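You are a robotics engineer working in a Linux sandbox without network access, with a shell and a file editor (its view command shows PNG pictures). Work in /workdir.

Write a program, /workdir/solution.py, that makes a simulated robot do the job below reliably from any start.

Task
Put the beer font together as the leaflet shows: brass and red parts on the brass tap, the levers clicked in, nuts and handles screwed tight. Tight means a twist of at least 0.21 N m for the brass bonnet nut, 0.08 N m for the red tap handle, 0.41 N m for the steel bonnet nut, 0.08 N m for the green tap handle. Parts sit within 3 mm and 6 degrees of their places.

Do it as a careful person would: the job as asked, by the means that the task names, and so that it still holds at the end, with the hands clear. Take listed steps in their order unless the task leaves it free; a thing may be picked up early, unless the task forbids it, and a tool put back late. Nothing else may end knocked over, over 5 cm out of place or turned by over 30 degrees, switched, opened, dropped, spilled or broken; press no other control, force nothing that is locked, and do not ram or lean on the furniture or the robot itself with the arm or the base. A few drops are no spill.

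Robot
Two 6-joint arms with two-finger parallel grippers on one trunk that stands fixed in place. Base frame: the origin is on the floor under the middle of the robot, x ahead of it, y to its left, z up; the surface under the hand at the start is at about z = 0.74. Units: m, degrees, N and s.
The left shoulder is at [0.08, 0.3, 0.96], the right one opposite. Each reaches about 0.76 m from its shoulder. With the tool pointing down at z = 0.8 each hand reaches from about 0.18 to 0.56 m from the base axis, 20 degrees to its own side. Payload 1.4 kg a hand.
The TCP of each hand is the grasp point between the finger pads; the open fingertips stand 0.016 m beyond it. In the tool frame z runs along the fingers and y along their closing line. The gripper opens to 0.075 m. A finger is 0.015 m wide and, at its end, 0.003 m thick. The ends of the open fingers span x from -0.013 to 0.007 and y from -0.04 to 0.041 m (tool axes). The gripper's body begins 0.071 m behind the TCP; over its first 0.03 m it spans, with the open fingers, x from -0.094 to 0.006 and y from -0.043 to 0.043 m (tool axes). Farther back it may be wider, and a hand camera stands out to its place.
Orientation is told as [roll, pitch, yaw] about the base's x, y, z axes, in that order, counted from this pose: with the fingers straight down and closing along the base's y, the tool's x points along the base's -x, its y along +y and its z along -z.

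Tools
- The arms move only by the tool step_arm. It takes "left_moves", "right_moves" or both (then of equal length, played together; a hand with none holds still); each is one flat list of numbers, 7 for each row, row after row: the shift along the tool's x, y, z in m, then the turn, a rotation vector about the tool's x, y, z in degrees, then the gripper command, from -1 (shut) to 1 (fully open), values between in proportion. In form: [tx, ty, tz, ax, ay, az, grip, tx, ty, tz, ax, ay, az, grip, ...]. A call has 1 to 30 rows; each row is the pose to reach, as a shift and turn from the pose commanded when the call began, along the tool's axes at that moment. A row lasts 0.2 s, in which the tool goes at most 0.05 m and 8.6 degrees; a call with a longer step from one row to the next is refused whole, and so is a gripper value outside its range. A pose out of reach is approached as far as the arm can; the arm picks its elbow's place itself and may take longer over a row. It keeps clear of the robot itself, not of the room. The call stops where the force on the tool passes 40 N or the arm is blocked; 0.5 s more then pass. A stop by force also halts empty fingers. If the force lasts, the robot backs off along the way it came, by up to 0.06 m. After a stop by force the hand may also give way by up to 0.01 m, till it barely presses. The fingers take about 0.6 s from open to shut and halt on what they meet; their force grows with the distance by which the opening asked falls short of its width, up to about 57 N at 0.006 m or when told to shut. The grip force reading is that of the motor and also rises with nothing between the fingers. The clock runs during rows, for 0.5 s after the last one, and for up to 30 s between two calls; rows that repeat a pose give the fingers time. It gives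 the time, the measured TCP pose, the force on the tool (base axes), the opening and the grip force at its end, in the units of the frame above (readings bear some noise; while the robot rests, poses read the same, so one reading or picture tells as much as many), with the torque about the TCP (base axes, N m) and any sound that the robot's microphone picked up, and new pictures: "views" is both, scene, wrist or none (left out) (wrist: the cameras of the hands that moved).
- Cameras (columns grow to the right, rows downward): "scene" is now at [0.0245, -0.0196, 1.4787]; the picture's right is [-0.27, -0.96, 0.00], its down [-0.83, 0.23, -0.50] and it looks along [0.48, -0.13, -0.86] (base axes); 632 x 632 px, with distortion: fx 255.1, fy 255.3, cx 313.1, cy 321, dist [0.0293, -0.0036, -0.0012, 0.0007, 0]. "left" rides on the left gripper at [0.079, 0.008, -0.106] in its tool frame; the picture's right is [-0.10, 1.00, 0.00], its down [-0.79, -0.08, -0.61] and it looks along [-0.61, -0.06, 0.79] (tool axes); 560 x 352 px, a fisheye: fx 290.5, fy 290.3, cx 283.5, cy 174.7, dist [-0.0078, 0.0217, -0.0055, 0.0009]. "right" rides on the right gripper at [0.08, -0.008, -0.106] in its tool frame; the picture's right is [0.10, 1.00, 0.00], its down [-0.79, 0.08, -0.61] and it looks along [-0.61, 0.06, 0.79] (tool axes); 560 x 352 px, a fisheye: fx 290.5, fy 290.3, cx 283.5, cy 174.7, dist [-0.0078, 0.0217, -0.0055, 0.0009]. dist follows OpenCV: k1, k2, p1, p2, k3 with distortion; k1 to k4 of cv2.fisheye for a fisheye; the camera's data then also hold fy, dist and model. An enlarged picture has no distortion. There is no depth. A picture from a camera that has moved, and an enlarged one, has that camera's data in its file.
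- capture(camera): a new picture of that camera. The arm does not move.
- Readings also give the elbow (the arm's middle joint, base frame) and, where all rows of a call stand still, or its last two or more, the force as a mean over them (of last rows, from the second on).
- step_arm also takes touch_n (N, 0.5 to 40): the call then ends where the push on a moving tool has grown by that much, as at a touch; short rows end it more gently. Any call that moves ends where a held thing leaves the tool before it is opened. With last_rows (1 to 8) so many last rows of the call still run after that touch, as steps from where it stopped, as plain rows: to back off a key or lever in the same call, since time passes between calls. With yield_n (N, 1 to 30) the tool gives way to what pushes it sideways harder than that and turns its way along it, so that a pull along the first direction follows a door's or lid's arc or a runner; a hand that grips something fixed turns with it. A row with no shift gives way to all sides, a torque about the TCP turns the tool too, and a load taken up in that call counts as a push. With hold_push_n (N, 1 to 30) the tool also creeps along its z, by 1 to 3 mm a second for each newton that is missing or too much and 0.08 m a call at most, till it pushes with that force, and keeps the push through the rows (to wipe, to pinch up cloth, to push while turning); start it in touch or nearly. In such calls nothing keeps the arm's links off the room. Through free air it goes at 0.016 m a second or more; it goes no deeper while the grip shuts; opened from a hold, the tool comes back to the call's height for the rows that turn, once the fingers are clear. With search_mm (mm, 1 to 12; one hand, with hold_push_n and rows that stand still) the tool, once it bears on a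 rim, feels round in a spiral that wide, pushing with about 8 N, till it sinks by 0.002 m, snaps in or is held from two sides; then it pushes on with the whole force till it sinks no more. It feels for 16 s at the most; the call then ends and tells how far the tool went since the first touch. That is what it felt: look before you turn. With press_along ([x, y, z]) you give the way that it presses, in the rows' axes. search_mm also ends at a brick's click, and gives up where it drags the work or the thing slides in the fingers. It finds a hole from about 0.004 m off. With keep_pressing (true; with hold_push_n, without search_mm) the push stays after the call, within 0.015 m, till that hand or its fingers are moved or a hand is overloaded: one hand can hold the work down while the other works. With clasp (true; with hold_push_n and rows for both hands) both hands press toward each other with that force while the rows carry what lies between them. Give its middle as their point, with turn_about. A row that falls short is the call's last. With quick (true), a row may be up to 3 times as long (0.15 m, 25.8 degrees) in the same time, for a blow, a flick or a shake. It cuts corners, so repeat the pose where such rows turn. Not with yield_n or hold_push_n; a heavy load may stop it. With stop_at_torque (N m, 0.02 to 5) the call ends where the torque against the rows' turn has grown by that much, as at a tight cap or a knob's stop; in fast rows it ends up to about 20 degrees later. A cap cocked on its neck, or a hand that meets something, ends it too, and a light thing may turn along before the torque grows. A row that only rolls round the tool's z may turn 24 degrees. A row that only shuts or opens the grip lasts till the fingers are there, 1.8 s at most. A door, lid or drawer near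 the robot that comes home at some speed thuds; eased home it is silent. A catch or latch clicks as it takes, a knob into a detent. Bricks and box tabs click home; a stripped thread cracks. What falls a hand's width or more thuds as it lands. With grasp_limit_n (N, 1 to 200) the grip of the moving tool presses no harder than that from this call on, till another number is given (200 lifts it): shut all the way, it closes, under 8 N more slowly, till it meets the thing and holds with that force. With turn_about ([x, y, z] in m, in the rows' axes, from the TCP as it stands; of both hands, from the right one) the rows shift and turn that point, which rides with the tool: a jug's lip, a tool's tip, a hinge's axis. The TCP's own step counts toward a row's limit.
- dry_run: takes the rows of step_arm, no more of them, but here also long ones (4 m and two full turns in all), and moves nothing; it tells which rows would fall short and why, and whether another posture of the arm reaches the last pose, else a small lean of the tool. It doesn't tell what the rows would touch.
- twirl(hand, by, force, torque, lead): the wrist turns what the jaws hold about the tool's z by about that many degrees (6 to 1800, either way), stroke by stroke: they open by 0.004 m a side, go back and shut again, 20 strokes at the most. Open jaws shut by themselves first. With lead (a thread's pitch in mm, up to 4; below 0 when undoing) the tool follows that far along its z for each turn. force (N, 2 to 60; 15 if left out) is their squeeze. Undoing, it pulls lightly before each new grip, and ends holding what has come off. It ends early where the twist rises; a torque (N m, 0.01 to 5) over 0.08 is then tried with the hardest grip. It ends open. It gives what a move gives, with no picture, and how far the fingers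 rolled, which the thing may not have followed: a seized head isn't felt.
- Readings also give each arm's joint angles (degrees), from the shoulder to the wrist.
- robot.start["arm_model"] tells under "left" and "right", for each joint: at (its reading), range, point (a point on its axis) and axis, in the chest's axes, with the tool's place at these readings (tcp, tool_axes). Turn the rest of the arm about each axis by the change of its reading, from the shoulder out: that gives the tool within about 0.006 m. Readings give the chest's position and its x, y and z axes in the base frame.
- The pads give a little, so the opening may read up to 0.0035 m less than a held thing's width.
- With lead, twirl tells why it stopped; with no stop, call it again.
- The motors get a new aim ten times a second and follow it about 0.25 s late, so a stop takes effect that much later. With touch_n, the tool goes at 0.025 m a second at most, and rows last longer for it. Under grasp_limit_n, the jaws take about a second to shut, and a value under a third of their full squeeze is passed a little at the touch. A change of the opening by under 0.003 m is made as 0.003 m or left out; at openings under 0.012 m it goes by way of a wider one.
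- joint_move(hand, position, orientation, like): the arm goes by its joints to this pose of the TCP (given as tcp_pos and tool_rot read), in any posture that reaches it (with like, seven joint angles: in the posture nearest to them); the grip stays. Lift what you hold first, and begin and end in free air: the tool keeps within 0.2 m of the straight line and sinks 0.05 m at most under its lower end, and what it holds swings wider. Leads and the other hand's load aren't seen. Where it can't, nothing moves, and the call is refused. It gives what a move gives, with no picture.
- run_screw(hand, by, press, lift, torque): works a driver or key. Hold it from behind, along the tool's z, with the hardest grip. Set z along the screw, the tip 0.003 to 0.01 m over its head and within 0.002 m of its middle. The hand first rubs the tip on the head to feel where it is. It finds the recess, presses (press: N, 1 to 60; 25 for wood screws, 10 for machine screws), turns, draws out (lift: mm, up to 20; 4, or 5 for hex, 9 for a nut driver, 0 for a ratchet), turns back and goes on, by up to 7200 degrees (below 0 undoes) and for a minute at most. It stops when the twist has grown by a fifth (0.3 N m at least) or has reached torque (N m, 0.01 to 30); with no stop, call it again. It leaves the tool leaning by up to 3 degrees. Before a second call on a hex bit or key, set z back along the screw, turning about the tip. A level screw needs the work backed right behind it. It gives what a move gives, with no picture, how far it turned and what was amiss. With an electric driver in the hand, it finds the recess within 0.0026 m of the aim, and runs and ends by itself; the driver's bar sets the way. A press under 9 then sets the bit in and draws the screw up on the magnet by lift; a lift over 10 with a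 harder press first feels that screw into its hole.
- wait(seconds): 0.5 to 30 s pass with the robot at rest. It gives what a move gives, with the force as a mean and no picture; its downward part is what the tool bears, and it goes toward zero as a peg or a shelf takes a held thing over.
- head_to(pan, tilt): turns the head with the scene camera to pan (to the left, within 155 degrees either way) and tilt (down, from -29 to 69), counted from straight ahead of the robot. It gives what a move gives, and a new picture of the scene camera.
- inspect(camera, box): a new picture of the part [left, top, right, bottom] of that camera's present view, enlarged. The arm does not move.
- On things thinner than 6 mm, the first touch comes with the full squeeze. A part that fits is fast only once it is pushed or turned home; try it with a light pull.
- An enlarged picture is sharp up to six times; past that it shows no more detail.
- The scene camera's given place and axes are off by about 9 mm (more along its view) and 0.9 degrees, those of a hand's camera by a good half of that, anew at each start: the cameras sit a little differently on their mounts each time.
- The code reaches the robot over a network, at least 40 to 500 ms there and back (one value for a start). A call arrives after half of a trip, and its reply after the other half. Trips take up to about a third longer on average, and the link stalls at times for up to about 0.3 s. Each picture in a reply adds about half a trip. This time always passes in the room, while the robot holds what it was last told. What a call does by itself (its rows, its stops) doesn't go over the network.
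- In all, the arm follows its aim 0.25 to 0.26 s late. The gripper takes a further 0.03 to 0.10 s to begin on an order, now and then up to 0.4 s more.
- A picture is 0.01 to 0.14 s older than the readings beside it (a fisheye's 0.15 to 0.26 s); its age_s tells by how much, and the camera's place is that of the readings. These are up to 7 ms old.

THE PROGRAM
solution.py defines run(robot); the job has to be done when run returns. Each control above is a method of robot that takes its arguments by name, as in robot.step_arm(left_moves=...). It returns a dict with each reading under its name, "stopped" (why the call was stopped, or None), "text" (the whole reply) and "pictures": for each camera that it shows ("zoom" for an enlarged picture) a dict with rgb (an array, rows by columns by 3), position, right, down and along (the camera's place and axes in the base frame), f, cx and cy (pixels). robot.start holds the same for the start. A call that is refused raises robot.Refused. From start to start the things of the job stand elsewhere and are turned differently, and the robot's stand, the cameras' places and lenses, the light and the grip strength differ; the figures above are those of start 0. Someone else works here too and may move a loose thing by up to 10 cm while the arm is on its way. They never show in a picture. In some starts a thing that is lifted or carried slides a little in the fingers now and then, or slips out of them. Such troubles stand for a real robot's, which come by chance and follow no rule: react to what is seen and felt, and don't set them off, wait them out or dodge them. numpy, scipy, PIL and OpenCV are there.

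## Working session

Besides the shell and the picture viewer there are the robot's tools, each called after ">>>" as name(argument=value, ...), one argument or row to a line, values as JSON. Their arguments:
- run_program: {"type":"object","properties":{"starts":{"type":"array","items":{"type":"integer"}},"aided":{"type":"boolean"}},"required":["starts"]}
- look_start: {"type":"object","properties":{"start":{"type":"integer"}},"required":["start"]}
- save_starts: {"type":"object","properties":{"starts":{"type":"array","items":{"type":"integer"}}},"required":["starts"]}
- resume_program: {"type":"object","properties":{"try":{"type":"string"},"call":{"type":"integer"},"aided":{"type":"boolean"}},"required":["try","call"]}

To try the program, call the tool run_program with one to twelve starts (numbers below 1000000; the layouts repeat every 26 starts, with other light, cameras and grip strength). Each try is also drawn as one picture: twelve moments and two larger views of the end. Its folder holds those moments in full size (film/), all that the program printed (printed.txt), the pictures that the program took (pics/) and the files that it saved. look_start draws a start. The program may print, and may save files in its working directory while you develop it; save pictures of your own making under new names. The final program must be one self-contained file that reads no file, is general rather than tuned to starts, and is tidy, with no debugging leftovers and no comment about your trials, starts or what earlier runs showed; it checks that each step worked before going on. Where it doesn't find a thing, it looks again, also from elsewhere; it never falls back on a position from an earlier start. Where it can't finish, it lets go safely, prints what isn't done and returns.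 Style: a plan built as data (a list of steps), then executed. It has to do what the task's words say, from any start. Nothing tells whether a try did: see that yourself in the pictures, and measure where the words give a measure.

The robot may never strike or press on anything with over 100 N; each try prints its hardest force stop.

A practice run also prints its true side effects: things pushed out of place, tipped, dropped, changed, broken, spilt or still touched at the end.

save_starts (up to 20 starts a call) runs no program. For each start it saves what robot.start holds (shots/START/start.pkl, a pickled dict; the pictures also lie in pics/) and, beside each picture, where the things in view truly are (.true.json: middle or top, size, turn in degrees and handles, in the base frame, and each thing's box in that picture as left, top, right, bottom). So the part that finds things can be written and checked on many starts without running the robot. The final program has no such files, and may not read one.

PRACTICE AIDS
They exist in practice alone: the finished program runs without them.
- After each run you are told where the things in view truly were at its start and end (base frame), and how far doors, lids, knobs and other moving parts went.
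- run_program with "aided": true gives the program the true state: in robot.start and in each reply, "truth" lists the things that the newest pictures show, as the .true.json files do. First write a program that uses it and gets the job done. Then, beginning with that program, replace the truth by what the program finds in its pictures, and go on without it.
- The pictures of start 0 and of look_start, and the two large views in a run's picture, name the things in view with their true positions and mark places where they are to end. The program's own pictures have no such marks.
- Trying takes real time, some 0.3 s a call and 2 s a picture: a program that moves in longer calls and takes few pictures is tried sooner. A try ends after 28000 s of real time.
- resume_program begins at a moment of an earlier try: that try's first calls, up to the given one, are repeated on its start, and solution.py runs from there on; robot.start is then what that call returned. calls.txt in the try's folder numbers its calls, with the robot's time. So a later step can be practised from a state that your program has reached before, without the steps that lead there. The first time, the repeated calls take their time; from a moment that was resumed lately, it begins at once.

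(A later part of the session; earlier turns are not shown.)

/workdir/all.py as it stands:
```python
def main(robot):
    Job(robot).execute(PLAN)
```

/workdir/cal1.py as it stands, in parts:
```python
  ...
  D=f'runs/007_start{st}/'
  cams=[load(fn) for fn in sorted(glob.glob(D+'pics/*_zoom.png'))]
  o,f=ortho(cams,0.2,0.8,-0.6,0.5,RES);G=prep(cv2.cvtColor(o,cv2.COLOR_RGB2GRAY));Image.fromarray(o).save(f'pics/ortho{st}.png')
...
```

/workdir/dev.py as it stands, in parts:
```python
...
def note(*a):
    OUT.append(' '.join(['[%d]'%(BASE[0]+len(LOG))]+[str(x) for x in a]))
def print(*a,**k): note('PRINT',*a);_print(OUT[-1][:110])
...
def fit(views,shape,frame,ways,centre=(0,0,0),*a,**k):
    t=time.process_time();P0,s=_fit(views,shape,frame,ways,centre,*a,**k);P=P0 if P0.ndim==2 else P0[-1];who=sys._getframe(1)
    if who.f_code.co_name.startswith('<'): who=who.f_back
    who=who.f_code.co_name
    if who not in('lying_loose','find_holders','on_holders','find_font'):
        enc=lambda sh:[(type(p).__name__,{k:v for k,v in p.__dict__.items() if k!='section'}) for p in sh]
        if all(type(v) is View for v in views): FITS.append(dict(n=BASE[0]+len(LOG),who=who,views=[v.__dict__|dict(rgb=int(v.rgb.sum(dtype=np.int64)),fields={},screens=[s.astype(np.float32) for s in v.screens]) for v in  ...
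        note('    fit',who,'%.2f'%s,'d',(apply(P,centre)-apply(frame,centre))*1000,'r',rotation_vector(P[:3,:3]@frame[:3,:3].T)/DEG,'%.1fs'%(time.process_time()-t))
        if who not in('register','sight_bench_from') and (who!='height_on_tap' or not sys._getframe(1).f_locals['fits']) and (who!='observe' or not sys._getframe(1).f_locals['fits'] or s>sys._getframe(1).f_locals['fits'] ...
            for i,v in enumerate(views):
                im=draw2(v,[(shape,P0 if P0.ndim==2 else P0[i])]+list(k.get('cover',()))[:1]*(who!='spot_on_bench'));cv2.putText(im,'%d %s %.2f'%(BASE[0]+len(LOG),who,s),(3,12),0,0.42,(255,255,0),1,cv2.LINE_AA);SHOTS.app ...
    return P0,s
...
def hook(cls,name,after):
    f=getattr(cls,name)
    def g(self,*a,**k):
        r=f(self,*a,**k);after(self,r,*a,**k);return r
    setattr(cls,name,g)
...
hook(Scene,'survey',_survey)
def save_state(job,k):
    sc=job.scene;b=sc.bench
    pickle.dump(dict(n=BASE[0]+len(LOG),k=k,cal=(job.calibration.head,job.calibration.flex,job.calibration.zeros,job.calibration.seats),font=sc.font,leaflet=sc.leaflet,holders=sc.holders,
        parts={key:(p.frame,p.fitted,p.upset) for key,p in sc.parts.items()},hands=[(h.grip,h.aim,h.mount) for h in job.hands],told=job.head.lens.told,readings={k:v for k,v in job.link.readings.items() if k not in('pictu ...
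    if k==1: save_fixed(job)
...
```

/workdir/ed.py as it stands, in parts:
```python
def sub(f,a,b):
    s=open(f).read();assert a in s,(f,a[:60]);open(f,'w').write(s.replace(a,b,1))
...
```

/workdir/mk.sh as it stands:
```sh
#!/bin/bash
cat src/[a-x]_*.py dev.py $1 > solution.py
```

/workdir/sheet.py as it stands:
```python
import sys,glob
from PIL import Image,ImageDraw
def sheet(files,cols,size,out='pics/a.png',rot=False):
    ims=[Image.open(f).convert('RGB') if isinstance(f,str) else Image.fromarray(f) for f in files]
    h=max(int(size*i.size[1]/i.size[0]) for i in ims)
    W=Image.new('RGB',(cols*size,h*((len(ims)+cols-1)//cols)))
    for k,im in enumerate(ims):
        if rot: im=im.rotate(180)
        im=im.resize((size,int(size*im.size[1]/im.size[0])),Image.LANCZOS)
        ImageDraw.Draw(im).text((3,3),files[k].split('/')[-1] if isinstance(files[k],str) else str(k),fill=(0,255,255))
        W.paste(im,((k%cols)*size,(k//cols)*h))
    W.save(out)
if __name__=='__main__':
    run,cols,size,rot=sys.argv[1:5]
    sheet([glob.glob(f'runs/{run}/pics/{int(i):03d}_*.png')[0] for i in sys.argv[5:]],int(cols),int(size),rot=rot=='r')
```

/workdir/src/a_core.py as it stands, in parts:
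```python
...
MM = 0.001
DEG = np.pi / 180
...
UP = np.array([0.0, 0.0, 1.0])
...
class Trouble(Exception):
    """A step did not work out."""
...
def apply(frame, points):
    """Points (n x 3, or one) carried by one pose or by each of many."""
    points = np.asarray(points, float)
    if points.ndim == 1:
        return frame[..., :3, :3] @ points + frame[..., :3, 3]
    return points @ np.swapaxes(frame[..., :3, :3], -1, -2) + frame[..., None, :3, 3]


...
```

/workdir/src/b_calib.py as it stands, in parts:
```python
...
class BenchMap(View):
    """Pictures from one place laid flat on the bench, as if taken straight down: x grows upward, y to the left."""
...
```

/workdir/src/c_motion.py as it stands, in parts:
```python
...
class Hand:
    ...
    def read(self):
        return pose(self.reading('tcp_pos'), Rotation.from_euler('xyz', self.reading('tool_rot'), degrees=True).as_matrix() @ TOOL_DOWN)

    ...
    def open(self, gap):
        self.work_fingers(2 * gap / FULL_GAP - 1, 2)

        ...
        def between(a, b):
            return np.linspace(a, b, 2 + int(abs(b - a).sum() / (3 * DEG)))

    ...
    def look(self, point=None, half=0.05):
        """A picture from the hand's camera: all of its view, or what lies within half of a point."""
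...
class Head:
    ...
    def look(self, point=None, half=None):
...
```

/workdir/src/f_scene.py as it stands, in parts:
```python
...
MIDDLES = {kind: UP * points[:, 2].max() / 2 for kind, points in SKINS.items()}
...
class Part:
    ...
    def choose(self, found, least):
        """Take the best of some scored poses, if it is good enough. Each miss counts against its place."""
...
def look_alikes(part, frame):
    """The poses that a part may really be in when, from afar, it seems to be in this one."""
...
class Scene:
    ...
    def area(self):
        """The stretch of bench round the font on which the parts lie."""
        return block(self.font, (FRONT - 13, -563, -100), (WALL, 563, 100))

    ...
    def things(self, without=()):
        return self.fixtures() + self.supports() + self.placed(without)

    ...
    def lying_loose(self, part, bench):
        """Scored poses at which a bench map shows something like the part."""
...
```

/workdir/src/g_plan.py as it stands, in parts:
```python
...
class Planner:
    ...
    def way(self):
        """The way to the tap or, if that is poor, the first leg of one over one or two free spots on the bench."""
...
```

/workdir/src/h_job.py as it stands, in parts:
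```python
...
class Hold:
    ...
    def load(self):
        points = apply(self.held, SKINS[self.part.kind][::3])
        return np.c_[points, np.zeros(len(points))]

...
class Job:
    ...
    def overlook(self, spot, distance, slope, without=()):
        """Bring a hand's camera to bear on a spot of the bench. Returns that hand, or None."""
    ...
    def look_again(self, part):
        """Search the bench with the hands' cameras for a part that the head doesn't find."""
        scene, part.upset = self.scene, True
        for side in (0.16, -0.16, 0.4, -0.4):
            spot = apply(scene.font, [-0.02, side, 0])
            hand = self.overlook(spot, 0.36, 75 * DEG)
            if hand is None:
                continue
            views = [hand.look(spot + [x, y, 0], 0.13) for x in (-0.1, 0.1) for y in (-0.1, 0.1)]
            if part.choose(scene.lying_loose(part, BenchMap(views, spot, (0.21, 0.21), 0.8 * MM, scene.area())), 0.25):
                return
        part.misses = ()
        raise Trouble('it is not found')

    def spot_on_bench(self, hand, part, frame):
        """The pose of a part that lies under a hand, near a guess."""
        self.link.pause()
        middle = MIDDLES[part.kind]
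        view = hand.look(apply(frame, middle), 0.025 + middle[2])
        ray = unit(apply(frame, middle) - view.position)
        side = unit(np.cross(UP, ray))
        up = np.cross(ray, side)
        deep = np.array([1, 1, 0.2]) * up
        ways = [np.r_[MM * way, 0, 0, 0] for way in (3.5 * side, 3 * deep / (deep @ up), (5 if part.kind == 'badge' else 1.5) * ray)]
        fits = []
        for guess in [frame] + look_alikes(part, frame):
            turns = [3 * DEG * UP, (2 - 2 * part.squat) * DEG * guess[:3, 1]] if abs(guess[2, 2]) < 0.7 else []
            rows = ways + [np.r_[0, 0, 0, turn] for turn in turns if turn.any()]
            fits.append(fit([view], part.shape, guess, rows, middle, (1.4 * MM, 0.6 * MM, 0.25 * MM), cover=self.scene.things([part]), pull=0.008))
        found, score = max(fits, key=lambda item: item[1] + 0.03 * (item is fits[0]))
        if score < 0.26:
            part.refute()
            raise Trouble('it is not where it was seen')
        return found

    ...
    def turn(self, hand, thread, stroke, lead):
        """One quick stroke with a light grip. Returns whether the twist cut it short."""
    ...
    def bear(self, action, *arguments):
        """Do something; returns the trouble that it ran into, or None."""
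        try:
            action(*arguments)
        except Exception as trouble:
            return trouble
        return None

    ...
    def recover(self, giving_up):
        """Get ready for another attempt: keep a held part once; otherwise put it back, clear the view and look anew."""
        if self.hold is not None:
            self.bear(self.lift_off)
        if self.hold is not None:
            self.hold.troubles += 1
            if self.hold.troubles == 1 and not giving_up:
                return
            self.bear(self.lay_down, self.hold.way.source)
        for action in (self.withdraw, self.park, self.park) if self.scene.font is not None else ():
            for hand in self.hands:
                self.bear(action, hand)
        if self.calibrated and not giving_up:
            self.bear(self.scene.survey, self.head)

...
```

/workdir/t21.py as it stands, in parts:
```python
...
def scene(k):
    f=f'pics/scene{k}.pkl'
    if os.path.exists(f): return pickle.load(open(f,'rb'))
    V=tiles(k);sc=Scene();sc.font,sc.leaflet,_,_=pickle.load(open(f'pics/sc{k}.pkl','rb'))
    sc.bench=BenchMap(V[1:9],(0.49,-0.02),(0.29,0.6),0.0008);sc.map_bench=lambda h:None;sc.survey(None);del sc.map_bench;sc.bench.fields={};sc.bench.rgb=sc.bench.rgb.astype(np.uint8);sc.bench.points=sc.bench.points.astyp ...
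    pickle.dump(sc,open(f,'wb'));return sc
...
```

```bash
cd /workdir; ls runs/045_start17/pics | grep png | tr '\n' ' ' | sed 's/_zoom.png//g' | tail -c 900; echo; python3 sheet.py 045_start17 4 300 n 827 883 916 940 973 978 984 $(ls runs/045_start17/pics | grep png | sort -n | tail -1 | cut -d_ -f1) 2>&1 | tail -3
```

```text
193 194 198 199 205 224 235 236 240 241 244 245 252 253 259 270 271 274 275 278 279 283 284 288 289 294 308 309 312 313 316 317 320 321 324 325 330 331 335 336 343 347 406 407 414 417 427 428 431 432 435 436 439 440 443 444 448 449 454 455 460 474 475 478 479 482 483 486 487 490 491 494 495 499 500 509 512 581 582 588 593 604 605 608 609 613 614 617 618 624 625 631 641 642 646 647 650 651 654 655 658 659 662 663 667 668 674 684 685 688 689 692 693 696 697 700 701 705 706 713 716 824 825 830 833 834 835 836 837 838 839 840 841 842 843 845 846 847 848 849 850 851 852 853 858 860 861 862 863 864 865 866 867 868 869 873 874 875 876 883 885 886 887 888 889 890 891 892 893 894 898 899 900 901 906 907 908 909 916 918 919 920 921 922 923 924 925 926 927 931 932 933 934 940 942 943 944 945 946 947 948 949 950 951 956 957 958 959 964 965 966 967 973 978 984 986 987 988 989 990 991 992 993 994 995 
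    sheet([glob.glob(f'runs/{run}/pics/{int(i):03d}_*.png')[0] for i in sys.argv[5:]],int(cols),int(size),rot=rot=='r')
           ~~~~~~~~~~~~~~~~~~~~~~~~~~~~~~~~~~~~~~~~~~~~~~~~^^^
IndexError: list index out of range
```

>>> save_starts(
  starts=[16,17,18,19,20,21],
)

```text
shots/16: start.pkl, pics/000_scene.true.json, pics/000_right.true.json, pics/000_left.true.json
shots/17: start.pkl, pics/000_scene.true.json, pics/000_right.true.json, pics/000_left.true.json
shots/18: start.pkl, pics/000_scene.true.json, pics/000_right.true.json, pics/000_left.true.json
shots/19: start.pkl, pics/000_scene.true.json, pics/000_right.true.json, pics/000_left.true.json
shots/20: start.pkl, pics/000_scene.true.json, pics/000_right.true.json, pics/000_left.true.json
shots/21: start.pkl, pics/000_scene.true.json, pics/000_right.true.json, pics/000_left.true.json
```

```bash
cd /workdir; python3 sheet.py 045_start17 4 300 n 830 858 883 916 940 973 978 984;  python3 - <<'E'
import json,glob
for s in range(16,22):
    T={}
    for f in glob.glob(f'shots/{s}/pics/*.true.json'):
        d=json.load(open(f))
        for t in (d if isinstance(d,list) else d.get('things',d.get('truth',[]))):
            T[t['name']]=t
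    print(s,[(n[:9],t.get('tilt'),t['yaw'],t['centre']) for n,t in sorted(T.items()) if 'collar' in n or 'nut' in n])
    if s==17: print([ (n,t['centre'],t['yaw'],t['tilt']) for n,t in T.items() if 'steel' in n or 'green' in n or 'font' in n])
E
```

```text
16 [('brass bon', 0, -142.0, [0.383, -0.003, 0.749]), ('brass col', 0, 144.0, [0.577, 0.128, 0.745]), ('steel bon', 0, -122.0, [0.551, -0.259, 0.749]), ('steel col', 0, 8.0, [0.337, -0.402, 0.745])]
17 [('brass bon', 0, -82.0, [0.657, 0.165, 0.749]), ('brass col', 0, -54.0, [0.342, 0.316, 0.745]), ('steel bon', 0, 91.0, [0.375, -0.043, 0.749]), ('steel col', 90, 101.0, [0.406, -0.234, 0.75])]
[('steel collar', [0.406, -0.234, 0.75], 101.0, 90), ('green beer badge', [0.556, -0.374, 0.797], -86.0, 0), ('steel tap lever', [0.438, -0.376, 0.746], -83.0, 94), ('steel bonnet nut', [0.375, -0.043, 0.749], 91.0, 0), ('green tap handle', [0.539, -0.167, 0.752], -28.0, 87), ('steel parts holder', [0.385, -0.306, 0.757], -74.0, 0), ('green badge holder', [0.554, -0.344, 0.755], -86.0, 0)]
18 [('brass bon', 0, 63.0, [0.654, 0.057, 0.749]), ('brass col', 0, 174.0, [0.564, 0.187, 0.745]), ('steel bon', 0, -98.0, [0.332, -0.371, 0.749]), ('steel col', 0, -24.0, [0.475, -0.538, 0.745])]
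19 [('brass bon', 0, -41.0, [0.655, 0.095, 0.749]), ('brass col', 0, 111.0, [0.55, 0.224, 0.745]), ('steel bon', 0, -22.0, [0.343, -0.256, 0.749]), ('steel col', 0, -134.0, [0.57, -0.337, 0.745])]
20 [('brass bon', 0, -114.0, [0.58, 0.387, 0.749]), ('brass col', 0, -159.0, [0.412, 0.011, 0.745]), ('steel bon', 0, -98.0, [0.343, -0.028, 0.749]), ('steel col', 0, -37.0, [0.395, -0.126, 0.745])]
21 [('brass bon', 0, 98.0, [0.362, 0.149, 0.749]), ('brass col', 0, 119.0, [0.534, 0.222, 0.745]), ('steel bon', 0, 57.0, [0.499, -0.208, 0.749]), ('steel col', 0, -10.0, [0.342, -0.205, 0.745])]
```

View /workdir/pics/a.png

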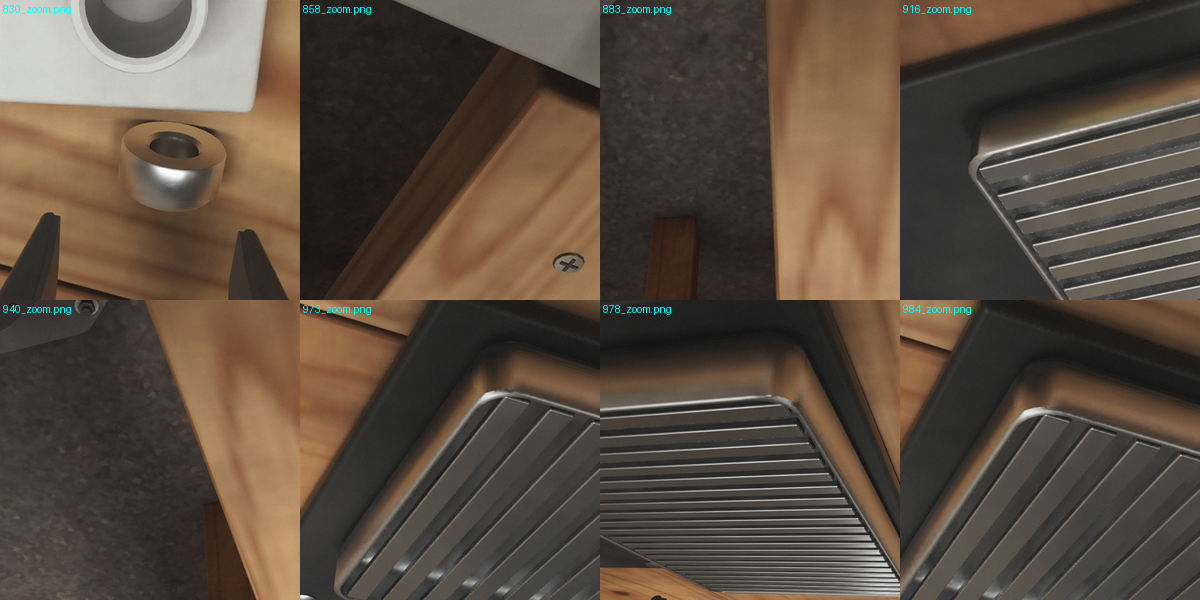

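```bash
cd /workdir; cat off2.py; cat ed.py; for r in runs/04[34]_*; do grep -h "  way\|fit spot" $r/notes.txt | awk '/ way /{k=$3" "$4} /fit spot/{ if($1!=last){printf "%s:%s ", k,$4; last=$1} }' | tr ' ' '\n' | grep -A0 "nut:\|collar:" | tr '\n' ' '; echo; done; cat src/d_vision.py
```

```text
import glob,os
os.environ['OMP_NUM_THREADS']='1'
for _f in sorted(glob.glob('/workdir/src/[a-x]_*.py'))+['/workdir/dev.py']: exec(compile(open(_f).read(),_f,'exec'))
import builtins
print=builtins.print
def note(*a): print(*a)

import json
def lv(p):
    d=json.load(open(p+'.json'));d['rgb']=np.array(Image.open(p+'.png').convert('RGB'));return View(d)
def load_fits(run,pick=lambda f:True):
    F=[f for f in pickle.load(open(f'/workdir/runs/{run}/fits.pkl','rb')) if pick(f)];want={tuple(np.round(v['centre'],1)) for f in F for v in f['views']};ims={}
    for p in glob.glob(f'/workdir/runs/{run}/pics/*.json'):
        d=json.load(open(p))
        if any(abs(d['cx']-w[0])+abs(d['cy']-w[1])<0.3 for w in want):
            im=np.array(Image.open(p[:-5]+'.png').convert('RGB'));ims[int(im.sum(dtype=np.int64))]=im
    dec=lambda sh:[Lathe(d['corners']/MM,d['frame'],d['smooth']) if t=='Lathe' else Wire(d['corners']/MM) if t=='Wire' else Brick(d['low']/MM,d['high']/MM) for t,d in sh]
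    for f in F:
        f['views']=[make(View,v|dict(rgb=ims[v['rgb']])) for v in f['views']];f['shape']=dec(f['shape']);f['cover']=[(dec(s),x) for s,x in f['cover']]
    return F
def sheet(ims,cols=4,path='/workdir/pics/a.png'):
    size=ims[0].shape[0];c=min(len(ims),cols);W=np.zeros((size*-(-len(ims)//c),size*c,3),np.uint8)
    for k,i in enumerate(ims): W[k//c*size:k//c*size+size,k%c*size:k%c*size+size]=i
    cv2.imwrite(path,W[...,::-1])
def sub(f,a,b):
    s=open(f).read();assert a in s,(f,a[:60]);open(f,'w').write(s.replace(a,b,1))
def between(f,a,b,new):
    s=open(f).read();i=s.index(a);j=s.index(b,i);open(f,'w').write(s[:i]+new+s[j:])
A,B,C,D,E,F,G,H=['/workdir/src/'+n+'.py' for n in('a_core','b_calib','c_motion','d_vision','e_models','f_scene','g_plan','h_job')]
nut:0.73 -- collar:0.68 -- collar:0.68 -- nut:0.57 -- collar:0.66 

nut:0.60 -- collar:0.64 -- nut:0.67 -- collar:0.66 -- collar:0.59 
nut:0.71 -- collar:0.10 -- collar:0.74 -- collar:0.68 -- nut:0.71 -- collar:0.72 
nut:0.79 -- collar:0.69 -- nut:0.70 -- collar:0.62 
nut:0.75 -- collar:0.72 -- nut:0.58 -- nut:0.53 -- collar:0.37 -- collar:0.37 
nut:0.68 -- collar:0.53 -- nut:0.72 -- collar:0.63 
nut:0.64 -- collar:0.65 -- nut:0.70 -- collar:0.66 
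nut:0.65 -- nut:0.66 -- collar:0.68 -- nut:0.65 -- collar:0.54 
nut:0.71 -- collar:0.69 -- nut:0.67 -- collar:0.66 
nut:0.69 -- collar:0.64 -- collar:0.66 -- nut:0.65 -- collar:0.65 
nut:0.83 -- collar:0.71 -- nut:0.70 -- nut:0.69 -- collar:0.68 


# ---------------------------------------------------------------------------------------------- shapes and their edges

class Lathe:
    """A turned body about the z axis of a frame, from its cross-section: (radius, height) corners in millimetres."""
    GRID = 0.1 * MM

    def __init__(self, corners, frame=np.eye(4), smooth=()):
        self.corners, self.frame, self.smooth = np.array(corners, float) * MM, frame, smooth
        self.low = self.corners[:, 1].min() - 5 * self.GRID
        cells = np.round((self.corners - [0, self.low]) / self.GRID).astype(np.int32)
        section = cv2.fillPoly(np.zeros(cells.max(0)[::-1] + 6, np.uint8), [cells], 1)
        self.section = cv2.erode(section, np.ones((5, 5), np.uint8)) > 0

    def solid(self, frame):
        (_, low), (radius, high) = self.corners.min(0), self.corners.max(0)
        return Solid(frame @ self.frame @ pose(UP * (low + high) / 2), np.array([radius, radius, (high - low) / 2]), drum=True)

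    def contains(self, points):
        local = apply(inverse(self.frame), points)
        column, row = np.hypot(local[:, 0], local[:, 1]) / self.GRID, (local[:, 2] - self.low) / self.GRID
        rows, columns = self.section.shape
        return self.section[np.clip(row, 0, rows - 1).astype(int), np.minimum(column, columns - 1).astype(int)]

    def edges(self, eye, spacing):
        """Points and tangents along the rims and along the outline that an eye sees."""
        x, y, z = apply(inverse(self.frame), eye)
        points, tangents = [], []
        runs = np.roll(self.corners, -1, 0) - self.corners
        for k, (radius, height) in enumerate(self.corners):
            if radius:
                a = np.linspace(0, 2 * np.pi, int(2 * np.pi * radius / spacing) + 1, endpoint=False)
                if k in self.smooth:
                    before, after = (dz * (x * np.cos(a) + y * np.sin(a) - radius) - dr * (z - height) for dr, dz in runs[[k - 1, k]])
                    a = a[before * after < 0]
                points.append(np.c_[radius * np.cos(a), radius * np.sin(a), height + 0 * a])
                tangents.append(np.c_[-np.sin(a), np.cos(a), 0 * a])
        for (r0, z0), (r1, z1) in zip(self.corners, self.corners[1:]):
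            cosine = (r0 + (z - z0) * (r1 - r0) / (z1 - z0)) / max(np.hypot(x, y), 1e-9) if z1 > z0 and r0 else 2
            for a in np.arctan2(y, x) + np.arccos(cosine) * np.array([1, -1]) if abs(cosine) < 1 else ():
                ends = np.array([[r * np.cos(a), r * np.sin(a), h] for r, h in ((r0, z0), (r1, z1))])
                points.append(dots(*ends, spacing))
                tangents.append(unit(ends[1] - ends[0]) + 0 * points[-1])
        return apply(self.frame, np.concatenate(points)), np.concatenate(tangents) @ self.frame[:3, :3].T


class Brick:
    """A box between two corners in millimetres."""

    def __init__(self, low, high):
        self.low, self.high = np.multiply(low, MM), np.multiply(high, MM)

    def solid(self, frame):
        return block(frame, self.low / MM, self.high / MM)

    def contains(self, points):
        return ((points > self.low + 0.2 * MM) & (points < self.high - 0.2 * MM)).all(-1)

    def edges(self, eye, spacing):
        corners = np.array(list(itertools.product(*zip(self.low, self.high))))
        return strokes([(a, b) for a, b in itertools.combinations(corners, 2) if (a != b).sum() == 1], spacing)


class Wire:
    """A line through some corners in millimetres. It hides nothing."""

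    def __init__(self, corners):
        self.corners = np.multiply(corners, MM)

    def contains(self, points):
        return np.zeros(len(points), bool)

    def edges(self, eye, spacing):
        return strokes(list(zip(self.corners, self.corners[1:])), spacing)


def strokes(pairs, spacing):
    """Points and tangents along straight lines between pairs of ends."""
    points = [dots(a, b, spacing) for a, b in pairs]
    return np.concatenate(points), np.concatenate([unit(b - a) + 0 * p for (a, b), p in zip(pairs, points)])


def dots(start, end, spacing):
    count = int(round(np.linalg.norm(end - start) / spacing))
    return start + (np.arange(count)[:, None] + 0.5) / max(count, 1) * (end - start)


def skin(shape, spacing=5 * MM):
    """Points all round a shape."""
    return np.concatenate([piece.edges(eye, spacing)[0] for piece in shape for eye in ([9, 0, 0], [0, 9, 0])])


def hidden(points, eye, things, reach=0.15):
    """Which points an eye can't see because one of some things, each a shape and its pose, is in between."""
    steps = np.linspace(0, 1, 36) ** 1.7 * reach
    probes = (points[:, None] + unit(eye - points)[:, None] * steps[:, None]).reshape(-1, 3)
    inside = np.zeros(len(probes), bool)
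    for shape, frame in things:
        local = apply(inverse(frame), probes)
        for piece in shape:
            inside |= piece.contains(local)
    return inside.reshape(len(points), len(steps)).any(1)


def visible_edges(shape, frame, eye, spacing, cover=()):
    """The edges of a shape (a list of pieces), in its own frame, that neither itself nor the covering things hide."""
    points, tangents = map(np.concatenate, zip(*(piece.edges(apply(inverse(frame), eye), spacing) for piece in shape)))
    seen = ~hidden(apply(frame, points), eye, [(shape, frame), *cover])
    return points[seen], tangents[seen]


def slopes(light, blur):
    """For each pixel how steeply the light changes, as a vector with twice the angle of that way."""
    light = cv2.GaussianBlur(light, (0, 0), blur)
    gx, gy = cv2.Sobel(light, -1, 1, 0) / 8, cv2.Sobel(light, -1, 0, 1) / 8
    return np.dstack([(gx * gx - gy * gy).mean(-1), (2 * gx * gy).mean(-1)])


def edge_field(view, blur):
    """For each pixel how surely an edge passes close by, as such a vector. The soft edges of shadows count little."""
    if not view.fields:
        light = np.log(view.rgb.astype(np.float32) + 12)
        tensor = slopes(light, 1.1)
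        power, wide = np.linalg.norm(tensor, axis=-1) + 1e-9, np.linalg.norm(slopes(light, 4), axis=-1)
        ridge = (power / cv2.dilate(power, np.ones((3, 3), np.uint8))) ** 2 * np.clip(1.3 - 1.6 * wide / power, 0, 1)
        view.fields[0] = tensor * (ridge / (power + 0.025 ** 2))[..., None]
    level = max(0.7, 2 ** (round(2 * np.log2(blur)) / 2))
    if level not in view.fields:
        spread = cv2.GaussianBlur(view.fields[0], (0, 0), level) * np.hypot(level, 0.7) * 1.4
        view.fields[level] = spread / np.maximum(np.linalg.norm(spread, axis=-1, keepdims=True), 1)
    return view.fields[level]


def agreement(view, points, tangents, frames, blur):
    """For each pose and edge point, from -1 to 1, how well the picture shows that edge; blur is in metres."""
    places = apply(frames, points)
    pixels = view.project(places)
    way = unit(view.project(places + 0.3 * MM * tangents @ np.swapaxes(frames[..., :3, :3], -1, -2)) - pixels)
    scale = view.focal[0] / np.median(np.linalg.norm(places - view.position, axis=-1))
    values = sample(edge_field(view, blur * scale), pixels)
    return view.inside(pixels, 2) * (values[..., 0] * (way[..., 1] ** 2 - way[..., 0] ** 2) - 2 * values[..., 1] * way[..., 0] * way[..., 1])


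class Match:
    """Scores poses of a shape against a picture. What is visible is settled once, at a nearby pose, and edges
    that crowd together there share their weight."""

    def __init__(self, view, shape, frame, spacing, cover=()):
        points, tangents = visible_edges(shape, frame, view.position, spacing, cover)
        places = apply(frame, points)
        seen = view.inside(view.project(places), 4) & ~screened(view.screens, places, view.position)
        rays = unit(places[seen] - view.position) * np.linalg.norm(frame[:3, 3] - view.position)
        self.view, self.points, self.tangents, self.usable = view, points[seen], tangents[seen], seen.sum() >= 8
        self.weights = 1 / np.exp(-(cdist(rays, rays) / spacing) ** 2).sum(1)

    def score(self, frames, blur):
        if not self.usable:
            return np.zeros(len(frames))
        return agreement(self.view, self.points, self.tangents, frames, blur) @ self.weights / self.weights.sum()


def moved(frame, centre, changes):
    """A pose shifted and turned about one of its points by each row of six numbers, in base axes."""
    changes = np.asarray(changes, float)
    return shifted(turned(frame, apply(frame, centre), rotation(changes[..., 3:])), changes[..., :3])


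def fit(views, shape, frame, freedom, centre=(0, 0, 0), blurs=(1.5 * MM, 0.6 * MM, 0.2 * MM), spacing=1.5 * MM, cover=(), pull=0.004):
    """The pose near a guess at which a shape's edges fit the pictures best, and its score.

    Each row of freedom is one way in which the guess may be off, at its usual size. With a set of rows
    for each picture, there is a pose for each picture too.
    """
    random, each = np.random.default_rng(0), np.broadcast_to(freedom, (len(views), *np.shape(freedom)[-2:]))
    best, spread = np.zeros(each.shape[1]), np.eye(each.shape[1])
    for stage, blur in enumerate(blurs):
        matches = [Match(view, shape, moved(frame, centre, best @ rows), spacing, cover) for view, rows in zip(views, each)]
        for turn in range(5):
            tries = random.multivariate_normal(best, spread, 90 if stage or turn else 150 * len(best))
            tries[0] = best
            scores = sum(match.score(moved(frame, centre, tries @ rows), blur) for match, rows in zip(matches, each))
            scores /= max(sum(match.usable for match in matches), 1)
            order = np.argsort(pull * (tries ** 2).sum(1) - scores)
            best, score = tries[order[0]], scores[order[0]]
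            offsets = tries[order[:14]] - best
            spread = 0.25 * spread * (turn > 0 or stage > 0) + offsets.T @ offsets / 14 + 1e-6 * np.eye(len(best))
    return moved(frame, centre, best @ np.array(freedom)), float(score)


def freedom(shift=(0, 0, 0), turn=(0, 0, 0), axes=np.eye(3)):
    """Rows for fit: shifts in millimetres along the given axes and turns in degrees about them."""
    rows = np.diag(np.r_[np.multiply(shift, MM), np.multiply(turn, DEG)]) @ np.kron(np.eye(2), axes.T)
    return rows[abs(rows).sum(1) > 0]


def tint(rgb, colour):
    """How surely each pixel has a colour, from 0 to 1."""
    red, green, blue = np.moveaxis(np.log(rgb.astype(np.float32) + 8), -1, 0)
    warm, yellow = red - green, green - blue
    grey = (0.3 - np.hypot(warm, yellow)) / 0.15
    conditions = {'red': [(warm - 0.9 * yellow - 0.45) / 0.25],
                  'green': [(-warm - 0.1) / 0.2, (yellow - 0.1) / 0.15],
                  'brass': [(yellow - 0.5 * warm - 0.27) / 0.1, (warm + 0.05) / 0.1],
                  'steel': [grey],
                  'white': [grey, (green - 4.3) / 0.3],
                  'black': [grey + 1, (4.6 - green) / 0.3]}
    return np.clip(np.min(conditions[colour], 0), 0, 1)


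def outline(view, points):
    """The convex outline of some points in a picture."""
    return cv2.convexHull(np.round(np.clip(view.project(points), -1e4, 1e4)).astype(np.int32))


def painted(view, points, colour, band=0):
    """The share of a colour within the outline of some points or, with a band of so many pixels, round it."""
    hull = outline(view, points)
    bounds = np.clip(np.r_[hull - band, hull + band], 0, view.size - 1).astype(np.int32)
    left, top, width, height = cv2.boundingRect(bounds)
    area = cv2.fillConvexPoly(np.zeros((height, width), np.uint8), hull - [left, top], 1)
    if band:
        area = cv2.dilate(area, np.ones((2 * band + 1,) * 2, np.uint8)) - area
    return float((tint(view.rgb[top:top + height, left:left + width], colour) * area).sum() / max(area.sum(), 1))


def templates(view, shape, frame, spacing, stride):
    """Weights for a shape's edges and colour and for edges that run on beyond its ends, and their first pixel."""
    points, tangents = visible_edges(shape, frame, view.position, spacing)
    low, high = points[:, 2].min(), points[:, 2].max()
    beyond = points + UP * 0.45 * (high - low) * np.sign(points[:, 2:] - (low + high) / 2)
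    runs_on = (abs(frame[2, 2]) < 0.7) & (abs(tangents[:, 2]) > 0.7) & ((beyond[:, 2] < low) | (beyond[:, 2] > high))
    layer = np.repeat([0, 1], [len(points), runs_on.sum()])
    points, tangents = np.r_[points, beyond[runs_on]], np.r_[tangents, tangents[runs_on]]
    pixels = view.project(apply(frame, points)) / stride
    way = unit(view.project(apply(frame, points + MM * tangents)) / stride - pixels)
    corner = np.floor(pixels.min(0)).astype(int) - 4
    columns, rows = np.round(pixels - corner).astype(int).T
    out = np.zeros((2, rows.max() + 5, columns.max() + 5, 3), np.float32)
    out[layer, rows, columns, :2] = np.c_[way[:, 1] ** 2 - way[:, 0] ** 2, -2 * way[:, 0] * way[:, 1]]
    out /= np.linalg.norm(out[0], axis=-1).sum()
    inner = cv2.fillConvexPoly(np.zeros(out.shape[1:3], np.uint8), outline(view, apply(frame, skin(shape[:1]))) // stride - corner, 1)
    rim = cv2.dilate(inner, np.ones((7, 7), np.uint8)) - inner
    out[0, ..., 2] = 0.6 * (inner / inner.sum() - rim / rim.sum())
    return out, corner


def search(bench, shape, stances, colour, blur, count, trust=1.0, cell=0.2):
    """The poses on a bench map at which a shape's edges and colour fit best, in any of some stances, with scores.

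    Trust weighs the two layers of the edge field and the colour, pixel by pixel.
    """
    stride = max(1, round(blur / bench.step))
    layers = np.dstack([edge_field(bench, blur / bench.step), cv2.blur(tint(bench.rgb, colour), (stride, stride))])
    coloured = ndimage.maximum_filter(cv2.blur(layers[::stride, ::stride, 2], (3, 3)), 25) > 0.4
    layers = (layers * trust)[::stride, ::stride].astype(np.float32)
    best, choice = np.zeros(coloured.shape), np.zeros(coloured.shape, int)
    side = int(cell / bench.step / stride)
    for row, column in itertools.product(range(0, len(layers), side), range(0, layers.shape[1], side)):
        middle, window = np.array([column, row]) + side // 2, np.s_[row:row + side, column:column + side]
        for k, stance in enumerate(stances if coloured[window].any() else ()):
            weights, corner = templates(bench, shape, shifted(stance, bench.place(middle * stride) * [1, 1, 0]), 1.5 * blur, stride)
            size = np.add(best[window].shape, weights.shape[1:3]) - 1
            patch = cv2.warpAffine(layers, np.c_[np.eye(2), side // 2 - corner], size[::-1])
            itself, beyond = (cv2.matchTemplate(patch, layer, cv2.TM_CCORR) for layer in weights)
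            scores = (itself - np.maximum(beyond, 0)) * coloured[window]
            choice[window][scores > best[window]] = k
            best[window] = np.maximum(best[window], scores)
    peaks = np.argwhere((best == ndimage.maximum_filter(best, 9)) & (best > 0))
    peaks = tuple(peaks[np.argsort(-best[tuple(peaks.T)])[:count]].T)
    return shifted(stances[choice[peaks]], bench.place(np.array(peaks[::-1]).T * stride) * [1, 1, 0]), best[peaks]
```

```bash
cd /workdir; python3 - <<'E'
from ed import *
between(H,"        fits = []\n        for guess in [frame] + look_alikes(part, frame):","        found, score = max(fits, key=lambda item: item[1] + 0.03",'''
        def fit_from(guess):
            turns = [3 * DEG * UP, (2 - 2 * part.squat) * DEG * guess[:3, 1]] if abs(guess[2, 2]) < 0.7 else []
            rows = ways + [np.r_[0, 0, 0, turn] for turn in turns if turn.any()]
            return fit([view], part.shape, guess, rows, middle, (1.4 * MM, 0.6 * MM, 0.25 * MM), cover=self.scene.things([part]), pull=0.008)

        fits = [fit_from(frame)]
        part.upset |= fits[0][1] < 0.5
        fits += map(fit_from, look_alikes(part, frame))
''')
between(H,"        scene, part.upset = self.scene, True\n","    def spot_on_bench",'''        scene, part.upset, found = self.scene, True, []
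        for side in (0.16, -0.16, 0.4, -0.4):
            spot = apply(scene.font, [-0.02, side, 0])
            hand = self.overlook(spot, 0.36, 75 * DEG)
            if hand is None:
                continue
            views = [hand.look(spot + [x, y, 0], 0.13) for x in (-0.1, 0.1) for y in (-0.1, 0.1)]
            found += scene.lying_loose(part, BenchMap(views, spot, (0.21, 0.21), 0.8 * MM, scene.area()))
            if part.choose(found, 0.55):
                return
        if not part.choose(found, 0.25):
            part.misses = ()
            raise Trouble('it is not found')

''')
sub(H,"            self.bear(self.lay_down, self.hold.way.source)\n","            self.hold.part.upset = True\n            self.bear(self.lay_down, self.hold.way.source)\n")
s=open('dev.py').read()
s=s.replace("""    who=who.f_code.co_name
""","""    who=who.f_code.co_name
    if who=='fit_from': who='spot_on_bench'
""")
s=s.replace("def save_state(job,k):","""def _loose(sc,r,part,bench):
    if part.upset or bench is not sc.bench: note('   loose',part,'head' if bench is sc.bench else 'hand',' '.join('%s t%.0f %.2f'%(apply(f,MIDDLES[part.kind])*1000,np.degrees(np.arccos(np.clip(f[2,2],-1,1))),s) for f,s in sorted(r,key=lambda i:-i[1])[:4]))
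hook(Scene,'lying_loose',_loose)
def save_state(job,k):""")
open('dev.py','w').write(s)
E
cat src/c_motion.py; ./mk.sh all.py
```

```text
# ---------------------------------------------------------------------------------------------- motion

STIFFNESS = np.array([200, 300, 350, 14, 14, 20])
RUN_UP = np.radians([0.6, 1.2, 1.5, 1.5, 1.2, 1.2])
FAR = 0.03


@dataclass
class Solid:
    """A box, or a drum about its z axis, swollen by a radius; with two zero sides it is a rod."""
    frame: np.ndarray
    half: np.ndarray
    radius: float = 0.0
    drum: bool = False

    def __post_init__(self):
        self.extent = abs(self.frame[:3, :3]) @ self.half + self.radius

    def distance(self, points):
        local = abs((points - self.frame[:3, 3]) @ self.frame[:3, :3])
        if self.drum:
            local[..., 0], local[..., 1] = np.hypot(local[..., 0], local[..., 1]), 0
        over = local - self.half
        return np.linalg.norm(np.maximum(over, 0), axis=-1) + np.minimum(over.max(-1), 0) - self.radius

    def room(self, points, radii):
        return self.distance(points) - radii


class Top(Solid):
    """A table or the font's base. Its height is well known and a touch does no harm, so less room to it will do."""

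    def room(self, points, radii):
        return 4 * super().room(points, radii) + 8 * MM


def block(frame, low, high, radius=0.0, kind=Solid):
    """A solid between two corners, given in millimetres in a frame."""
    low, high = np.multiply(low, MM), np.multiply(high, MM)
    return kind(frame @ pose((low + high) / 2), np.maximum((high - low) / 2 - radius * MM, 0), radius * MM)


def rod(frame, start, end, radius):
    start, end = np.multiply(start, MM), np.multiply(end, MM)
    return Solid(frame @ along((start + end) / 2, end - start), np.array([0, 0, np.linalg.norm(end - start) / 2]), radius * MM)


FINGER = ((16, -5, 2), (10, -12, 4), (3, -18, 6), (-5, -25, 8), (-14, -34, 11), (-25, -45, 17), (-38, -62, 25), (-50, -99, 36), (-67, -99, 36))


def finger(gap, way, cuts=FINGER):
    """Points in millimetres on one finger, from cuts across it: z, the x of its slanted edge, and its thickness."""
    return [(x, way * (gap / MM / 2 + y), z, 0) for z, back, thick in cuts for x in np.linspace(7, back, 2 + int(-back / 14)) for y in (0, thick)]


def finger_balls(gap):
    return np.array(finger(gap, 1) + finger(gap, -1)) * MM


# Rows of x, y, z and radius, with a margin, in the axes of the tool and of the arm's links.
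HAND_BALLS = MM * np.array([(x, y, -80, 18) for x in (-88, -58, -28, -4) for y in (-34, -12, 12, 34)]
                           + [(-44, 0, z, 38) for z in (-110, -140, -175)] + [(-88, 0, -110, 22)]
                           + [(x, 0, -124, 14) for x in (0, 20, 40, 60)] + [(85, y, -120, 21) for y in (-9, 9)])
LINK_BALLS = {1: MM * np.array([(0, 0, z, 48) for z in range(-240, 1, 48)]),
              2: MM * np.array([(x, 0, 0, 44) for x in range(-240, 1, 40)]),
              3: MM * np.array([(50, 0, 0, 42), (72, 0, 0, 49), (20, 0, 45, 34)])}


def screen(balls, margin=0.7 * MM):
    """The faces of the convex hull around some balls, as something that blocks a camera's view."""
    points = balls[:, None, :3] + (balls[:, None, 3:] + margin) * unit(list(itertools.product((-1, 1), repeat=3))) * 1.3
    return ConvexHull(points.reshape(-1, 3)).equations


def screened(screens, points, eye):
    blocked = np.zeros(len(points), bool)
    for faces in screens:
        there, here = points @ faces[:, :3].T + faces[:, 3], faces[:, :3] @ eye + faces[:, 3]
        share = there / (there - here + 1e-12)
        entry, leave = np.where(there > here, share, 0).max(1), np.where(there < here, share, 1).min(1)
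        blocked |= (np.maximum(entry, 0) < np.minimum(leave, 1)) & (here > 0).any()
    return blocked


def distances(frames, balls, solids):
    """How far balls that ride on a frame stay from each solid (columns), for each of many frames (rows); up to FAR."""
    points = apply(frames, balls[:, :3])
    least = np.full((len(frames), len(solids)), FAR)
    low, high = (points - balls[:, 3:]).min(-2) - FAR, (points + balls[:, 3:]).max(-2) + FAR
    for k, solid in enumerate(solids):
        near = ((solid.frame[:3, 3] + solid.extent > low) & (solid.frame[:3, 3] - solid.extent < high)).all(-1)
        if near.any():
            least[near, k] = solid.room(points[near], balls[:, 3]).min(-1, initial=FAR)
    return least


def least_distance(frames, points, solids):
    return distances(frames, np.c_[points, np.zeros(len(points))], solids).min(1, initial=FAR)


class Link:
    """The robot's controls, with the newest of each reading kept."""

    def __init__(self, robot):
        self.robot = robot
        self.readings, self.sounds = dict(robot.start), []

    def call(self, control, **arguments):
        reply = getattr(self.robot, control)(**arguments)
        self.readings.update(reply)
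        if reply.get('heard'):
            self.sounds.append(str(reply['heard']))
        return reply

    def pause(self):
        """Let the arms come to rest, so that the next picture shows them where they are read."""
        self.call('wait', seconds=0.5)


class Hand:
    """One arm with its gripper and camera. Poses given and returned are true ones, not the motors' readings."""

    def __init__(self, link, side, calibration):
        self.link, self.side, self.calibration = link, side, calibration
        self.arm = calibration.arms[side]
        self.grip, self.aim = 1.0, self.read
        self.lens = View(link.robot.start['pictures'][side])
        self.mount = inverse(self.read) @ self.lens.told
        self.reset_aim()

    def reading(self, name):
        return np.array(self.link.readings[f'{self.side}_{name}'], float)

    @property
    def q(self):
        return np.radians(self.reading('joint angles'))[Arm.JOINTS]

    @property
    def read(self):
        return pose(self.reading('tcp_pos'), Rotation.from_euler('xyz', self.reading('tool_rot'), degrees=True).as_matrix() @ TOOL_DOWN)

    @property
    def tool(self):
        return self.calibration.correction(self.side, self.q) @ self.read

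    @property
    def gap(self):
        return float(self.reading('finger_gap'))

    def joints(self, tools):
        """The motors' angles that bring the tool to these poses."""
        q = self.arm.solve(tools)
        return q - self.calibration.error(self.side, q)

    def tools(self, q):
        return self.arm.forward(q + self.calibration.error(self.side, q))

    def slack(self, tools):
        return self.arm.slack(self.joints(tools))

    def clearances(self, tools, gap, solids, load=None):
        """For each pose, how far arm, hand and load stay from each solid, and lastly the hand from its own arm."""
        links = self.arm.chain(self.arm.solve(tools))[0]
        riders = [(tools, finger_balls(gap)), (tools, HAND_BALLS), (links[2], LINK_BALLS[2]), (links[3], LINK_BALLS[3])]
        least = np.min([distances(*rider, solids) for rider in riders + ([] if load is None else [(tools, load)])], 0)
        upper_arm = rod(np.eye(4), (0, 0, -330), (0, 0, -60), 50)
        own = upper_arm.distance(apply(inverse(links[1]) @ tools, HAND_BALLS[:, :3]))
        return np.c_[least, (own - HAND_BALLS[:, 3]).min(-1, initial=FAR)]

    def clearance(self, tools, gap, solids):
        return self.clearances(tools, gap, solids).min(1)

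    def solids(self):
        """This arm as something for the other one to keep clear of."""
        links, tool = self.arm.chain(self.arm.solve(self.tool))
        return [rod(links[1], (0, 0, -330), (0, 0, 0), 60), rod(links[2], (-245, 0, 0), (0, 0, 0), 55),
                rod(links[3], (0, 0, 0), (75, 0, 0), 55), block(tool, (-110, -65, -210), (110, 65, 25))]

    def follow(self, tools, lead=0.0, **options):
        """Aim at the poses in turn, a row each; lead is by how much the joints are aimed beyond them."""
        return self.send(self.joints(np.reshape(tools, (-1, 4, 4))) + lead, **options)

    def give(self, forces):
        """How far the soft joints give way to each of some forces on the tool."""
        return np.atleast_2d(forces) @ self.arm.jacobian(self.q[None])[0, :3] / STIFFNESS

    def press(self, forces):
        """Push with the forces in turn, a row each, and then ease off."""
        return self.send(self.arm.solve(self.aim) + self.give([*forces, (0, 0, 0)]))

    @property
    def lead(self):
        """By how much the joints are aimed beyond where sag and friction have left them."""
        return self.arm.solve(self.aim) - self.joints(self.tool)

    def send(self, q, **options):
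        """Pass through aims that are given as the motors' angles; returns why the arm stopped short, or None."""
        aims = self.arm.forward(np.clip(q, *(self.arm.limits + [DEG, -DEG]).T))
        aims = np.concatenate([line(a, b, 0.045, 8.2 * DEG) for a, b in zip([self.aim, *aims], aims)])
        for first in range(0, len(aims), 30):
            steps = inverse(self.aim) @ aims[first:first + 30]
            stop = self.step(np.c_[steps[:, :3, 3], np.degrees(rotation_vector(steps[:, :3, :3]))], **options)
            if stop:
                return stop
            self.aim = aims[first:first + 30][-1]
        return None

    def step(self, moves, **options):
        """Send rows of shifts and turns with the present grip; returns why the arm stopped short, or None."""
        rows = np.c_[moves, np.full(len(moves), self.grip)]
        reply = self.link.call('step_arm', **{f'{self.side}_moves': rows.ravel().tolist()}, **options)
        stop = reply['stopped'] or 'out of reach' in reply['text'] and 'out of reach'
        if stop:
            self.reset_aim()
        return stop or None

    def reset_aim(self):
        """Rows count from the last aim, so set that to a known pose: the one that is read now."""
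        self.aim = self.read
        with contextlib.suppress(self.link.robot.Refused):
            self.link.call('joint_move', hand=self.side, position=self.reading('tcp_pos').tolist(),
                           orientation=self.reading('tool_rot').tolist(), like=self.reading('joint angles').tolist())

    def move(self, goal, step=0.02):
        """Go straight to a pose, keeping the present lead, which makes up for sag and friction."""
        unhindered(self.follow(line(self.tool, goal, step), self.lead))

    def come_down(self, goal, lead=0.0):
        """Reach a pose from just above. Each joint always comes from one side, so friction leaves the same miss."""
        q = self.joints(goal)
        back = self.joints(shifted(goal, UP * 10 * MM)) - q
        back = np.where(back < 0, -1, 1) * np.maximum(abs(back), RUN_UP)
        sways = self.arm.jacobian(q[None])[0, :3]
        back[[0, 4, 5]] = RUN_UP[[0, 4, 5]] * [1, -np.sign(sways[:, 0] @ sways[:, 4]), 1]
        unhindered(self.send(q + lead + np.outer([1, 1, 0.75, 0.5, 0.3, 0.12, 0], back)))

    def work_fingers(self, grip, rows, **options):
        """Set the grip while the arm stands still, once more if that call is cut short."""
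        self.grip = float(np.clip(grip, -1, 1))
        if self.step(np.zeros((rows, 6)), **options):
            self.step(np.zeros((rows, 6)), **options)

    def open(self, gap):
        self.work_fingers(2 * gap / FULL_GAP - 1, 2)

    def squeeze(self, force):
        self.work_fingers(-1, 3, grasp_limit_n=force)

    def route(self, goal, gap, solids, load=None, margin=0.015):
        """Poses along a free way to the goal, found by joining random waypoints to both ends; or None."""
        ends = np.array([self.q, self.joints(goal)])
        room = self.clearances(self.tools(ends), gap, solids, load) - 2 * MM
        room = np.minimum(room, np.maximum(room.min(1, keepdims=True), 5 * MM))

        def between(a, b):
            return np.linspace(a, b, 2 + int(abs(b - a).sum() / (3 * DEG)))

        def free(a, b):
            q = between(a, b)
            needed = np.minimum(margin, (room + 0.02 * abs(q[:, None] - ends).sum(-1, keepdims=True)).min(1))
            return all((self.clearances(self.tools(q[::k]), gap, solids, load) >= needed[::k]).all() for k in (6, 1))

        random, trees = np.random.default_rng(0), [[[ends[0]]], [[ends[1]]]]
        for attempt in range(400):
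            spread = min(attempt, 60) * 0.5 * DEG
            via = ends[0] + random.random() * (ends[1] - ends[0])
            via += spread * (random.normal(size=6) - [0, 0.8, 0.4, 0, 0, 0])
            if attempt and self.arm.slack(via) < 3 * DEG:
                continue
            nearest = [min(tree, key=lambda way: abs(way[-1] - via).sum()) for tree in trees]
            joined = [free(way[-1], via) for way in nearest]
            if all(joined):
                way = nearest[0] + [via] + nearest[1][::-1]
                return np.concatenate([thin_out(self.tools(between(a, b))) for a, b in zip(way, way[1:])])
            for tree, way, ok in zip(trees, nearest, joined):
                if ok:
                    tree.append(way + [via])
        return None

    def look(self, point=None, half=0.05):
        """A picture from the hand's camera: all of its view, or what lies within half of a point."""
        if point is None:
            view = View(self.link.call('capture', camera=self.side)['pictures'][self.side])
        else:
            box = zoom_box(self.lens, self.camera(self.tool), point, half)
            view = View(self.link.call('inspect', camera=self.side, box=box)['pictures']['zoom'])
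        view.frame, view.screens = self.camera(self.tool), self.screens(self.tool)[:5]
        return view

    def has_in_view(self, tools, point):
        return self.lens.inside(self.lens.project(apply(inverse(self.camera(tools)), point), np.eye(4)))

    def screens(self, tool):
        """Fingers, palm, wrist and arm as things that block a camera's view."""
        pieces = [finger(self.gap, way, cuts) for way in (1, -1) for cuts in (FINGER[:6], FINGER[5:])]
        pieces += [[(x, y, z, 0) for x in (-99, 7) for y in (-46, 46) for z in (-67, -92)], [(-44, 0, z, 32) for z in (-110, -190)]]
        pieces = [np.c_[apply(tool, piece[:, :3]), piece[:, 3]] for piece in (np.array(piece) * MM for piece in pieces)]
        joints = np.array([[*link[:3, 3], 0.045] for link in self.arm.chain(self.arm.solve(tool))[0]])
        return [screen(piece) for piece in pieces + [joints[k:k + 2] for k in range(3)]]

    def camera(self, tools):
        return tools @ self.mount @ small_pose(self.calibration.seats[self.side])


class Head:
    """The scene camera, turned to the bench once and left there."""

    def __init__(self, link, calibration):
        self.link, self.calibration = link, calibration
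        self.lens = View(link.call('head_to', pan=0, tilt=60)['pictures']['scene'])

    @property
    def frame(self):
        return self.lens.told @ small_pose(self.calibration.head)

    def look(self, point=None, half=None):
        if point is None:
            view = View(self.link.call('capture', camera='scene')['pictures']['scene'])
        else:
            box = zoom_box(self.lens, self.frame, point, half)
            view = View(self.link.call('inspect', camera='scene', box=box)['pictures']['zoom'])
        view.frame = self.frame
        return view


def unhindered(stop):
    if stop:
        raise Trouble(f'the arm did not get there: {stop}')


def thin_out(tools, step=0.04, turn=8 * DEG):
    """As few of some closely spaced poses as a row's limits allow, with both ends."""
    kept = [tools[0]]
    for tool, following in zip(tools, tools[1:]):
        change = inverse(kept[-1]) @ following
        if np.linalg.norm(change[:3, 3]) > step or np.linalg.norm(rotation_vector(change[:3, :3])) > turn:
            kept.append(tool)
    return np.array(kept + [tools[-1]])


def zoom_box(lens, frame, point, half):
    middle = lens.project(np.asarray(point, float), frame)
    reach = min(lens.focal[0] * half / np.linalg.norm(point - frame[:3, 3]), lens.size.min() / 2 - 1)
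    middle = np.clip(middle, reach, lens.size - 1 - reach)
    return [int(round(v)) for v in (*(middle - reach), *(middle + reach))]
```

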